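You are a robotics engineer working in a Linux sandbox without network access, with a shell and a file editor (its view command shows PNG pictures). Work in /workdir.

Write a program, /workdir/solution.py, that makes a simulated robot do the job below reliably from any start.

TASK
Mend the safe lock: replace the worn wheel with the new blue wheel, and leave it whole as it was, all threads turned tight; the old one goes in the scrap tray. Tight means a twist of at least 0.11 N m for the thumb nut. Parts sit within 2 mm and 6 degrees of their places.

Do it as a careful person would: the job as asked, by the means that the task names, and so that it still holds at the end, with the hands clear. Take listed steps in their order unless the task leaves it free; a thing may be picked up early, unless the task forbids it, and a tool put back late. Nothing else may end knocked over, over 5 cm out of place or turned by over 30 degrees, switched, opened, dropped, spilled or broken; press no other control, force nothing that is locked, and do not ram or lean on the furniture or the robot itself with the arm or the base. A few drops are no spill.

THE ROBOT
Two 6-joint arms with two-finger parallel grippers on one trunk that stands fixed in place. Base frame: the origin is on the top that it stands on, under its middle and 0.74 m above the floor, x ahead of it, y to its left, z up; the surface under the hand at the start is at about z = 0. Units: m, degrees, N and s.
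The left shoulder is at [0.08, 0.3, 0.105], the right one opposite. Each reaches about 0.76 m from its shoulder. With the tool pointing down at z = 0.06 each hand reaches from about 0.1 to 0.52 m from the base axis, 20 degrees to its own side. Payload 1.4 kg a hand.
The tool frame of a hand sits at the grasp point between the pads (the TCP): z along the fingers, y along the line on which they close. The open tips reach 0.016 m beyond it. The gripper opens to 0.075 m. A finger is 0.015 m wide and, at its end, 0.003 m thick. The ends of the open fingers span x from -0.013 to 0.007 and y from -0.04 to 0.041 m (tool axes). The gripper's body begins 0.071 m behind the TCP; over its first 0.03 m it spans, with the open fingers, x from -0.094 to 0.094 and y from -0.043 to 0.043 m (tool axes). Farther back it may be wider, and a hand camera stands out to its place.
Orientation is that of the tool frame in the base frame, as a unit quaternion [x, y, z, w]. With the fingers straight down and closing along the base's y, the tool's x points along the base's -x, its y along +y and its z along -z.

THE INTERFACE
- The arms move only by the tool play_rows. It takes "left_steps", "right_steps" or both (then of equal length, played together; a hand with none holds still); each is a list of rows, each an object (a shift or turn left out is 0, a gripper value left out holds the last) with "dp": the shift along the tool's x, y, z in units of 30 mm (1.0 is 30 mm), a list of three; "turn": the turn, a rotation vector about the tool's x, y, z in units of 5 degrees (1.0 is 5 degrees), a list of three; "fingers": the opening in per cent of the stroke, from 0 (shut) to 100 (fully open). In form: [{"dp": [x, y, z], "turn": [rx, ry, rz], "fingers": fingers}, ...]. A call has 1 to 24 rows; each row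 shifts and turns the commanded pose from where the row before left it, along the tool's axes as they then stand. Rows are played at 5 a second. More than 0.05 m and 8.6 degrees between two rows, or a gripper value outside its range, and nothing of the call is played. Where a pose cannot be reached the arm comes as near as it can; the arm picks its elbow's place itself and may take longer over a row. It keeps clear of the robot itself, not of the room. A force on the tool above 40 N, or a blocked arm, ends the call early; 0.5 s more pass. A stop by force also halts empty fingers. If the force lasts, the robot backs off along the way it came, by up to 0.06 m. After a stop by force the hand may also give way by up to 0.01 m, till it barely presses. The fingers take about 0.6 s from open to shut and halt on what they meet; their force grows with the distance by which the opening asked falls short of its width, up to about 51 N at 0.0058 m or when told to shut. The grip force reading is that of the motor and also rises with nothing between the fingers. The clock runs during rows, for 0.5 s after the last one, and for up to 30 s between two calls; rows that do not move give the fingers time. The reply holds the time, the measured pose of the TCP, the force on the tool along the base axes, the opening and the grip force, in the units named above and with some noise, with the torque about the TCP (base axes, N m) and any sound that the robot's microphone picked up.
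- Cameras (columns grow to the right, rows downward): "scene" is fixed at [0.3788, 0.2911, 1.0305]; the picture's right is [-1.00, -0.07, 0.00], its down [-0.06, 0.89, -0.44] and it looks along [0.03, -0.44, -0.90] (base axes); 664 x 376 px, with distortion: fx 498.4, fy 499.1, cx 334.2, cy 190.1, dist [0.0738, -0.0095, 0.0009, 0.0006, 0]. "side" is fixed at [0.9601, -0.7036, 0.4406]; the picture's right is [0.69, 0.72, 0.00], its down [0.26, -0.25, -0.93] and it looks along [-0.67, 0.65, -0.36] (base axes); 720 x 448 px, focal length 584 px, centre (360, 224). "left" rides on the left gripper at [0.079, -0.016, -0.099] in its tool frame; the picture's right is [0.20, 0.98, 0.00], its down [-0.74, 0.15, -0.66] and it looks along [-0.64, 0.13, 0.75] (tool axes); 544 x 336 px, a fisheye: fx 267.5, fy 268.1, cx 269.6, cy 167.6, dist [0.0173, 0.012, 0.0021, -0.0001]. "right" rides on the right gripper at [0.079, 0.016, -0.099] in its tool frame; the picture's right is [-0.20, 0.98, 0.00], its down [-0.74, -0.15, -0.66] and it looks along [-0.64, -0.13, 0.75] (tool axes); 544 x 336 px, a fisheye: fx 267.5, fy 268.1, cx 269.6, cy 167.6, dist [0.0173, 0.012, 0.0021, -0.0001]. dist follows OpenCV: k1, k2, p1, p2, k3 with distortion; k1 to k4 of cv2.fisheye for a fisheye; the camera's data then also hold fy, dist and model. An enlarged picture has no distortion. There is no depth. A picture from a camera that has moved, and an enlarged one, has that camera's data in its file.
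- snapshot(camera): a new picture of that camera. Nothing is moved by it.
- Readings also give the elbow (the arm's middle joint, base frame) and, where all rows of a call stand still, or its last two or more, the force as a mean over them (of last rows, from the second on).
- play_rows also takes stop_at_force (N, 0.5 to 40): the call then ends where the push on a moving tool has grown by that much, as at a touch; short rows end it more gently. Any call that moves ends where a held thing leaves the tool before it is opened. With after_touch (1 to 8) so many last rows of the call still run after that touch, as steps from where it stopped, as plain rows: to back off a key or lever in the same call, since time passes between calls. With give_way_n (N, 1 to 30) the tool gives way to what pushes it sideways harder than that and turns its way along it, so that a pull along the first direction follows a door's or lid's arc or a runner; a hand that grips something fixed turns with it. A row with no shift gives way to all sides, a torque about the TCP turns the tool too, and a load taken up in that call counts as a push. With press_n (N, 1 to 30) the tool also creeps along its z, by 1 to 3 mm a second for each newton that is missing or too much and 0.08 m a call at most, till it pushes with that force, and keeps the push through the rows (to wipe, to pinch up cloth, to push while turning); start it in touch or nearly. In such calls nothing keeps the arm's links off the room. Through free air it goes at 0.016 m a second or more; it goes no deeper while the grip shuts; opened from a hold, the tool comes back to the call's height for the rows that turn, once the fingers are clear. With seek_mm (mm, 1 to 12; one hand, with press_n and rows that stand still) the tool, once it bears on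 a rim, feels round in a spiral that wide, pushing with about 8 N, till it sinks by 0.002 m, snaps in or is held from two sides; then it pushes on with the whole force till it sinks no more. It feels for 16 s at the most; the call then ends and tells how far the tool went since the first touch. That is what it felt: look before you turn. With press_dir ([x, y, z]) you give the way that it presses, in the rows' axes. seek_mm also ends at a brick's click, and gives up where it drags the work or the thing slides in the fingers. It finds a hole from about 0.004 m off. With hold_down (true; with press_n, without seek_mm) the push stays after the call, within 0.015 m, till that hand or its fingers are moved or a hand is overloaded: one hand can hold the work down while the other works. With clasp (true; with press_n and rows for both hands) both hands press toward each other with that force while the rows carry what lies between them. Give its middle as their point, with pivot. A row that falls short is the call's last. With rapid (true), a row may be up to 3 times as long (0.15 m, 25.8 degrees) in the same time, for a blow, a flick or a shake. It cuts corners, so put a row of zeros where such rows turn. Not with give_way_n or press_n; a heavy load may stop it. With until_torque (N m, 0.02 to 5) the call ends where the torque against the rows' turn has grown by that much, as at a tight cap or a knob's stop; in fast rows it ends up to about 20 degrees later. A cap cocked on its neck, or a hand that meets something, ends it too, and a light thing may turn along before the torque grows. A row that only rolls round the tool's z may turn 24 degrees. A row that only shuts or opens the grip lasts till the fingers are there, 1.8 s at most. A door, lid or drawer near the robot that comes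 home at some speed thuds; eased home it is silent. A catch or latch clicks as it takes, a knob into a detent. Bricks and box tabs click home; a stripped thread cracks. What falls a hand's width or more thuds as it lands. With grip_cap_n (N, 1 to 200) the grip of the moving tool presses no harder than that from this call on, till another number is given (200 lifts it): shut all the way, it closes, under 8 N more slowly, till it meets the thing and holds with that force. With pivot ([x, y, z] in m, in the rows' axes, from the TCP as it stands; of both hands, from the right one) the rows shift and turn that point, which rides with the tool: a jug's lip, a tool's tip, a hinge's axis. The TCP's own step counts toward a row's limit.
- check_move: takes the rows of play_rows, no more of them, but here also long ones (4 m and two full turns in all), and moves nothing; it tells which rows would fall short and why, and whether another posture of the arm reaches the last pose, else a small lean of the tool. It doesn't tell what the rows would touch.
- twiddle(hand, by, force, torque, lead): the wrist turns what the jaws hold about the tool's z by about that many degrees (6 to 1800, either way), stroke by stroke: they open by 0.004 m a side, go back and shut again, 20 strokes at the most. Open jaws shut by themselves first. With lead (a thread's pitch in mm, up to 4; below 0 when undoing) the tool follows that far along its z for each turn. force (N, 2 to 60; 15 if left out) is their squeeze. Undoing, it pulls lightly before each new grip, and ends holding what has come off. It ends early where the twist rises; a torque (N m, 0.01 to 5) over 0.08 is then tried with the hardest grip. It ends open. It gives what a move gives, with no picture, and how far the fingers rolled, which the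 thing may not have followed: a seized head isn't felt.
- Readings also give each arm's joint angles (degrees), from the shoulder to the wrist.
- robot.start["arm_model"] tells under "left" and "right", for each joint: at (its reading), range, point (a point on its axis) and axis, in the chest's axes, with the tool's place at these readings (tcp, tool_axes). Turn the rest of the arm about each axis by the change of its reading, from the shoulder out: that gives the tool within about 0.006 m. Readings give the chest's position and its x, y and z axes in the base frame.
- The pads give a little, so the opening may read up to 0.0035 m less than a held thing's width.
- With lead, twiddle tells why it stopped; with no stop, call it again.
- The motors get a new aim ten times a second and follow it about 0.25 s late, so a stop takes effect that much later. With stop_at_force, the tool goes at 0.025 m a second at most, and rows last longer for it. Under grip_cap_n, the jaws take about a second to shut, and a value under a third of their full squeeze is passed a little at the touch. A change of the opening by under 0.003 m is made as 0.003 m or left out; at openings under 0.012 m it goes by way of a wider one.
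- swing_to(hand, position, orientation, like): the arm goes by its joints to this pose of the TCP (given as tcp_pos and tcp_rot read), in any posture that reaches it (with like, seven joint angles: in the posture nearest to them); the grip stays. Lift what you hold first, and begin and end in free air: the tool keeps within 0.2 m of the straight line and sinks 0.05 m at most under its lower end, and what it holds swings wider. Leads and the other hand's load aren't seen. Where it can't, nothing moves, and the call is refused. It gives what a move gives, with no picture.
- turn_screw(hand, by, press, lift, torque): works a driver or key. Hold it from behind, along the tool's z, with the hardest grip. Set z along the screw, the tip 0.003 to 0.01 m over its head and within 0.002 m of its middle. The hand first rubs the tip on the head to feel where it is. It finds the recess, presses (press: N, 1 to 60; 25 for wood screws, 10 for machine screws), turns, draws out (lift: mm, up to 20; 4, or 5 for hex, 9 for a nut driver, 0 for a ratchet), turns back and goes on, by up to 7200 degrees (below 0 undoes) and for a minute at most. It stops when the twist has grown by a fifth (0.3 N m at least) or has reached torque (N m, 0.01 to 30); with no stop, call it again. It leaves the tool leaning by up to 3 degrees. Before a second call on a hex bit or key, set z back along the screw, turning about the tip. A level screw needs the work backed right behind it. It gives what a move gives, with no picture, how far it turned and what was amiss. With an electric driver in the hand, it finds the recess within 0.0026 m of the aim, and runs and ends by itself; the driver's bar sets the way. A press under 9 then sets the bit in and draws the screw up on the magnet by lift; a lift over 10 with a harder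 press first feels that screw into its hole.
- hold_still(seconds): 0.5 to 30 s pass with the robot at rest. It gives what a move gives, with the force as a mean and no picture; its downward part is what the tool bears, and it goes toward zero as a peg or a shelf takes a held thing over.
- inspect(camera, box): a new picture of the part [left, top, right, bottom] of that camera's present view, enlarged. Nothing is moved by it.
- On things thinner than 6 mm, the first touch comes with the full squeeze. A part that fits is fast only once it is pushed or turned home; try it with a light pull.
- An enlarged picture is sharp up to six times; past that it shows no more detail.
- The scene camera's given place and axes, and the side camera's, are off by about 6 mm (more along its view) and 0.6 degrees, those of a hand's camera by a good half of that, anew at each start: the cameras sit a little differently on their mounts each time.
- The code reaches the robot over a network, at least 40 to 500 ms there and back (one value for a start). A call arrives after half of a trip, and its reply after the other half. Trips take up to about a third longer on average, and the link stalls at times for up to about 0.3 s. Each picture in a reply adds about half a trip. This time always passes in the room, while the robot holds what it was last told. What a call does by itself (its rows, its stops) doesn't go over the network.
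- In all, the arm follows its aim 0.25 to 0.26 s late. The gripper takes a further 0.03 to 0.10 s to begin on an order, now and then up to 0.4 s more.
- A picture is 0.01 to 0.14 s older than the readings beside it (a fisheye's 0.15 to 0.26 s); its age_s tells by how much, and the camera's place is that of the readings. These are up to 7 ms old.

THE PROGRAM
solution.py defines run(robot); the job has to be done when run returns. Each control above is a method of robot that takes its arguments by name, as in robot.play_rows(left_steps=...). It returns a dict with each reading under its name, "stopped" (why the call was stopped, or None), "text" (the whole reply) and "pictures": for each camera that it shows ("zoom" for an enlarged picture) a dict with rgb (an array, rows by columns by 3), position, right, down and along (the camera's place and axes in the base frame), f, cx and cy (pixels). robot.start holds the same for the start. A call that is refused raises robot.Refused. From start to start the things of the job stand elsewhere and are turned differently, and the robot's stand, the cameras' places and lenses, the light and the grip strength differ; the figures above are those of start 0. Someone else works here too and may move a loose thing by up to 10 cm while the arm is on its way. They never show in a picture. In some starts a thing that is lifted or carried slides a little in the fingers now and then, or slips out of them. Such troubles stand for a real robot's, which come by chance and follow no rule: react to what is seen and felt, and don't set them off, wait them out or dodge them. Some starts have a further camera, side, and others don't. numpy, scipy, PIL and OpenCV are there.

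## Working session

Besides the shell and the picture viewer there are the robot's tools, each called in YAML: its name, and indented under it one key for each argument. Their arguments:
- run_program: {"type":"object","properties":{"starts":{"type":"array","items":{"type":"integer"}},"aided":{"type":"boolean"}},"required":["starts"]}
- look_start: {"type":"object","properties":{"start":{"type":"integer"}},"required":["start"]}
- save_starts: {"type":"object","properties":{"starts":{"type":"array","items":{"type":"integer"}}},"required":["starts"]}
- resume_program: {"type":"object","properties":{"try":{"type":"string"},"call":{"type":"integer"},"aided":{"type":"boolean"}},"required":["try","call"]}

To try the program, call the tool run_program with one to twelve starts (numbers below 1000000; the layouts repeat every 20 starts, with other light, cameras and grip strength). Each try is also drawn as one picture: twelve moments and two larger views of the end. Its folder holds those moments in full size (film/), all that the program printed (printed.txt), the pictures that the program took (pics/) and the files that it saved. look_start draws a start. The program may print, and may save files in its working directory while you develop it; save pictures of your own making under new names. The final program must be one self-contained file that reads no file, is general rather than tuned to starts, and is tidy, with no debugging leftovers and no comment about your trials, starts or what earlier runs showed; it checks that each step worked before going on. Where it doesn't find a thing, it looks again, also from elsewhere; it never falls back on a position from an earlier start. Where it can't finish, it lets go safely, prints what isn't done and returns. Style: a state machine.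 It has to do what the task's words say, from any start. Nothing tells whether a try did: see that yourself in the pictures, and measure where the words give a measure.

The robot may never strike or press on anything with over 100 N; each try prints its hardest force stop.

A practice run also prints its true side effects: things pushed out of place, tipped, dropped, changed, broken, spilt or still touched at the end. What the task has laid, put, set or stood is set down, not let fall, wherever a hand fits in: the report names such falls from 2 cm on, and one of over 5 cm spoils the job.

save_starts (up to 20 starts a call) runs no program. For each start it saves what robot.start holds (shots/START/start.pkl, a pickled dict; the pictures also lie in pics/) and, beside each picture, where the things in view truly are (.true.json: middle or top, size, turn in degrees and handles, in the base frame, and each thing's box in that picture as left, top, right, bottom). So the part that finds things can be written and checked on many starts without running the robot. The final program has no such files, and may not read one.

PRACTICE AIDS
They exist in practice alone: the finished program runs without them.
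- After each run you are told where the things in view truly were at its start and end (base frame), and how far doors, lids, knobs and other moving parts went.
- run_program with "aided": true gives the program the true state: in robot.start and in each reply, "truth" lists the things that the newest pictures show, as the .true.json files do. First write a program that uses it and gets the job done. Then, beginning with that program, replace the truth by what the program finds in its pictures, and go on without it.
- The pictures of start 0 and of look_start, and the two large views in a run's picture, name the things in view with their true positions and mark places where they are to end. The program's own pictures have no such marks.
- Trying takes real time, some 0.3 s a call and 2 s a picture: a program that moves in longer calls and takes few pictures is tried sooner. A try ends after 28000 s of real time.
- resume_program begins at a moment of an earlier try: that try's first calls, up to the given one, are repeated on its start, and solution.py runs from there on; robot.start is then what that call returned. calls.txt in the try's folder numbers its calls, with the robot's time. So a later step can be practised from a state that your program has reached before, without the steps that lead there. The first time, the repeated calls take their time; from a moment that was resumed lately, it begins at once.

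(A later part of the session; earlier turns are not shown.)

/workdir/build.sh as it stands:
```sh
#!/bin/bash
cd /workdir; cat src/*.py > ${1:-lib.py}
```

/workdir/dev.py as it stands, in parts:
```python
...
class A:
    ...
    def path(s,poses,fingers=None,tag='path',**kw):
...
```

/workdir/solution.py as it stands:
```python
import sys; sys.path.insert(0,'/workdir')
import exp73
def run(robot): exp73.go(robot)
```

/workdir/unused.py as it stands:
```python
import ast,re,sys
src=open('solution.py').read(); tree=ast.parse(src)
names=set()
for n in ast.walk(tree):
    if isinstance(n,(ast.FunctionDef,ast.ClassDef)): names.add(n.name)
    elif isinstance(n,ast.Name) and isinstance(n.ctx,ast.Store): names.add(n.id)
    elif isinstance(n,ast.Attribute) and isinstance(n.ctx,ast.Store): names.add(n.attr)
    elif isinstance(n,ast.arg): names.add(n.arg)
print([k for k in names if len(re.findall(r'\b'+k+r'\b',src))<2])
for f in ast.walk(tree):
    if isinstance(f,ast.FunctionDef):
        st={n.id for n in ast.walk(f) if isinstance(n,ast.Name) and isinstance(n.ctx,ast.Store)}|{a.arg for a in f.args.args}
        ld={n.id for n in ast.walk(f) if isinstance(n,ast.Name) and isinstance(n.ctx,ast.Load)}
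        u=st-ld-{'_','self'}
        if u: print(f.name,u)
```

```bash
cd /workdir && cp lib.py /tmp/lib_tested.py && ./build.sh solution.py && cp solution.py old/solution_e30.py
cmp solution.py /tmp/lib_tested.py && echo "identical to the code exercised in run 076"
awk 'length>120' solution.py; python3 unused.py
grep -nE "^(import|from) " solution.py; grep -nE "open\(|pickle|truth|sys\.path|dbg" solution.py
(cd /tmp && python3 -c "
import importlib.util as u
s=u.spec_from_file_location('s','/workdir/solution.py'); m=u.module_from_spec(s); s.loader.exec_module(m); print('imports ok', callable(m.run))")
diff runs/074_start500/solution.py solution.py | grep -c '^[<>]'
python3 - <<'EOF'
import glob,os,collections
R=collections.defaultdict(list)
for d in glob.glob('/workdir/runs/0[3-7]?_start*'):
    try:
        n=sum(1 for _ in open(d+'/calls.txt'))
        if n>850:
            t=[os.path.getmtime(f) for f in glob.glob(d+'/pics/*.json')]; R[d.split('/')[-1][:3]].append(round((max(t)-min(t))/60))
    except Exception: pass
for k in sorted(R): print(k,len(glob.glob(f'/workdir/runs/{k}_start*')),'starts; minutes per whole try',sorted(R[k]))
EOF
```

```text
identical to the code exercised in run 076
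[]
edges {'eye'}
edges {'eye'}
8:import functools
9:import itertools
10:from collections import Counter, namedtuple
12:import cv2
13:import numpy as np
14:from scipy.spatial import ConvexHull
15:from scipy.spatial.transform import Rotation
imports ok True
29
030 4 starts; minutes per whole try [0, 0, 0, 0]
035 6 starts; minutes per whole try [0, 0, 0, 0, 0]
040 8 starts; minutes per whole try [0, 0, 0, 0, 0, 0]
041 1 starts; minutes per whole try [0]
042 1 starts; minutes per whole try [0]
043 1 starts; minutes per whole try [0]
044 12 starts; minutes per whole try [0, 0, 0, 0, 0, 0, 0, 0, 0, 0, 0, 0]
045 1 starts; minutes per whole try [0]
047 10 starts; minutes per whole try [0, 0, 0, 0, 0, 0, 0, 0, 0]
048 8 starts; minutes per whole try [0, 0, 0, 0, 0, 0, 0, 0]
050 8 starts; minutes per whole try [0, 0, 0, 0, 0, 0, 0, 0]
051 4 starts; minutes per whole try [0, 0]
052 8 starts; minutes per whole try [0]
053 8 starts; minutes per whole try [0, 0, 0, 0, 0, 0, 0, 0]
054 1 starts; minutes per whole try [0]
055 8 starts; minutes per whole try [0, 0, 0, 0, 0, 0, 0]
059 12 starts; minutes per whole try [0, 0, 0, 0, 0, 0, 0, 0, 0, 0, 0]
062 1 starts; minutes per whole try [0]
063 1 starts; minutes per whole try [0]
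064 10 starts; minutes per whole try [0, 0, 0, 0, 0, 0, 0, 0, 0, 0]
066 4 starts; minutes per whole try [0, 0, 0, 0]
067 12 starts; minutes per whole try [0, 0, 0, 0, 0, 0, 0, 0, 0, 0, 0, 0]
074 10 starts; minutes per whole try [0, 0, 0, 0, 0, 0, 0, 0]
076 12 starts; minutes per whole try [0, 0, 0, 0, 0, 0]
```

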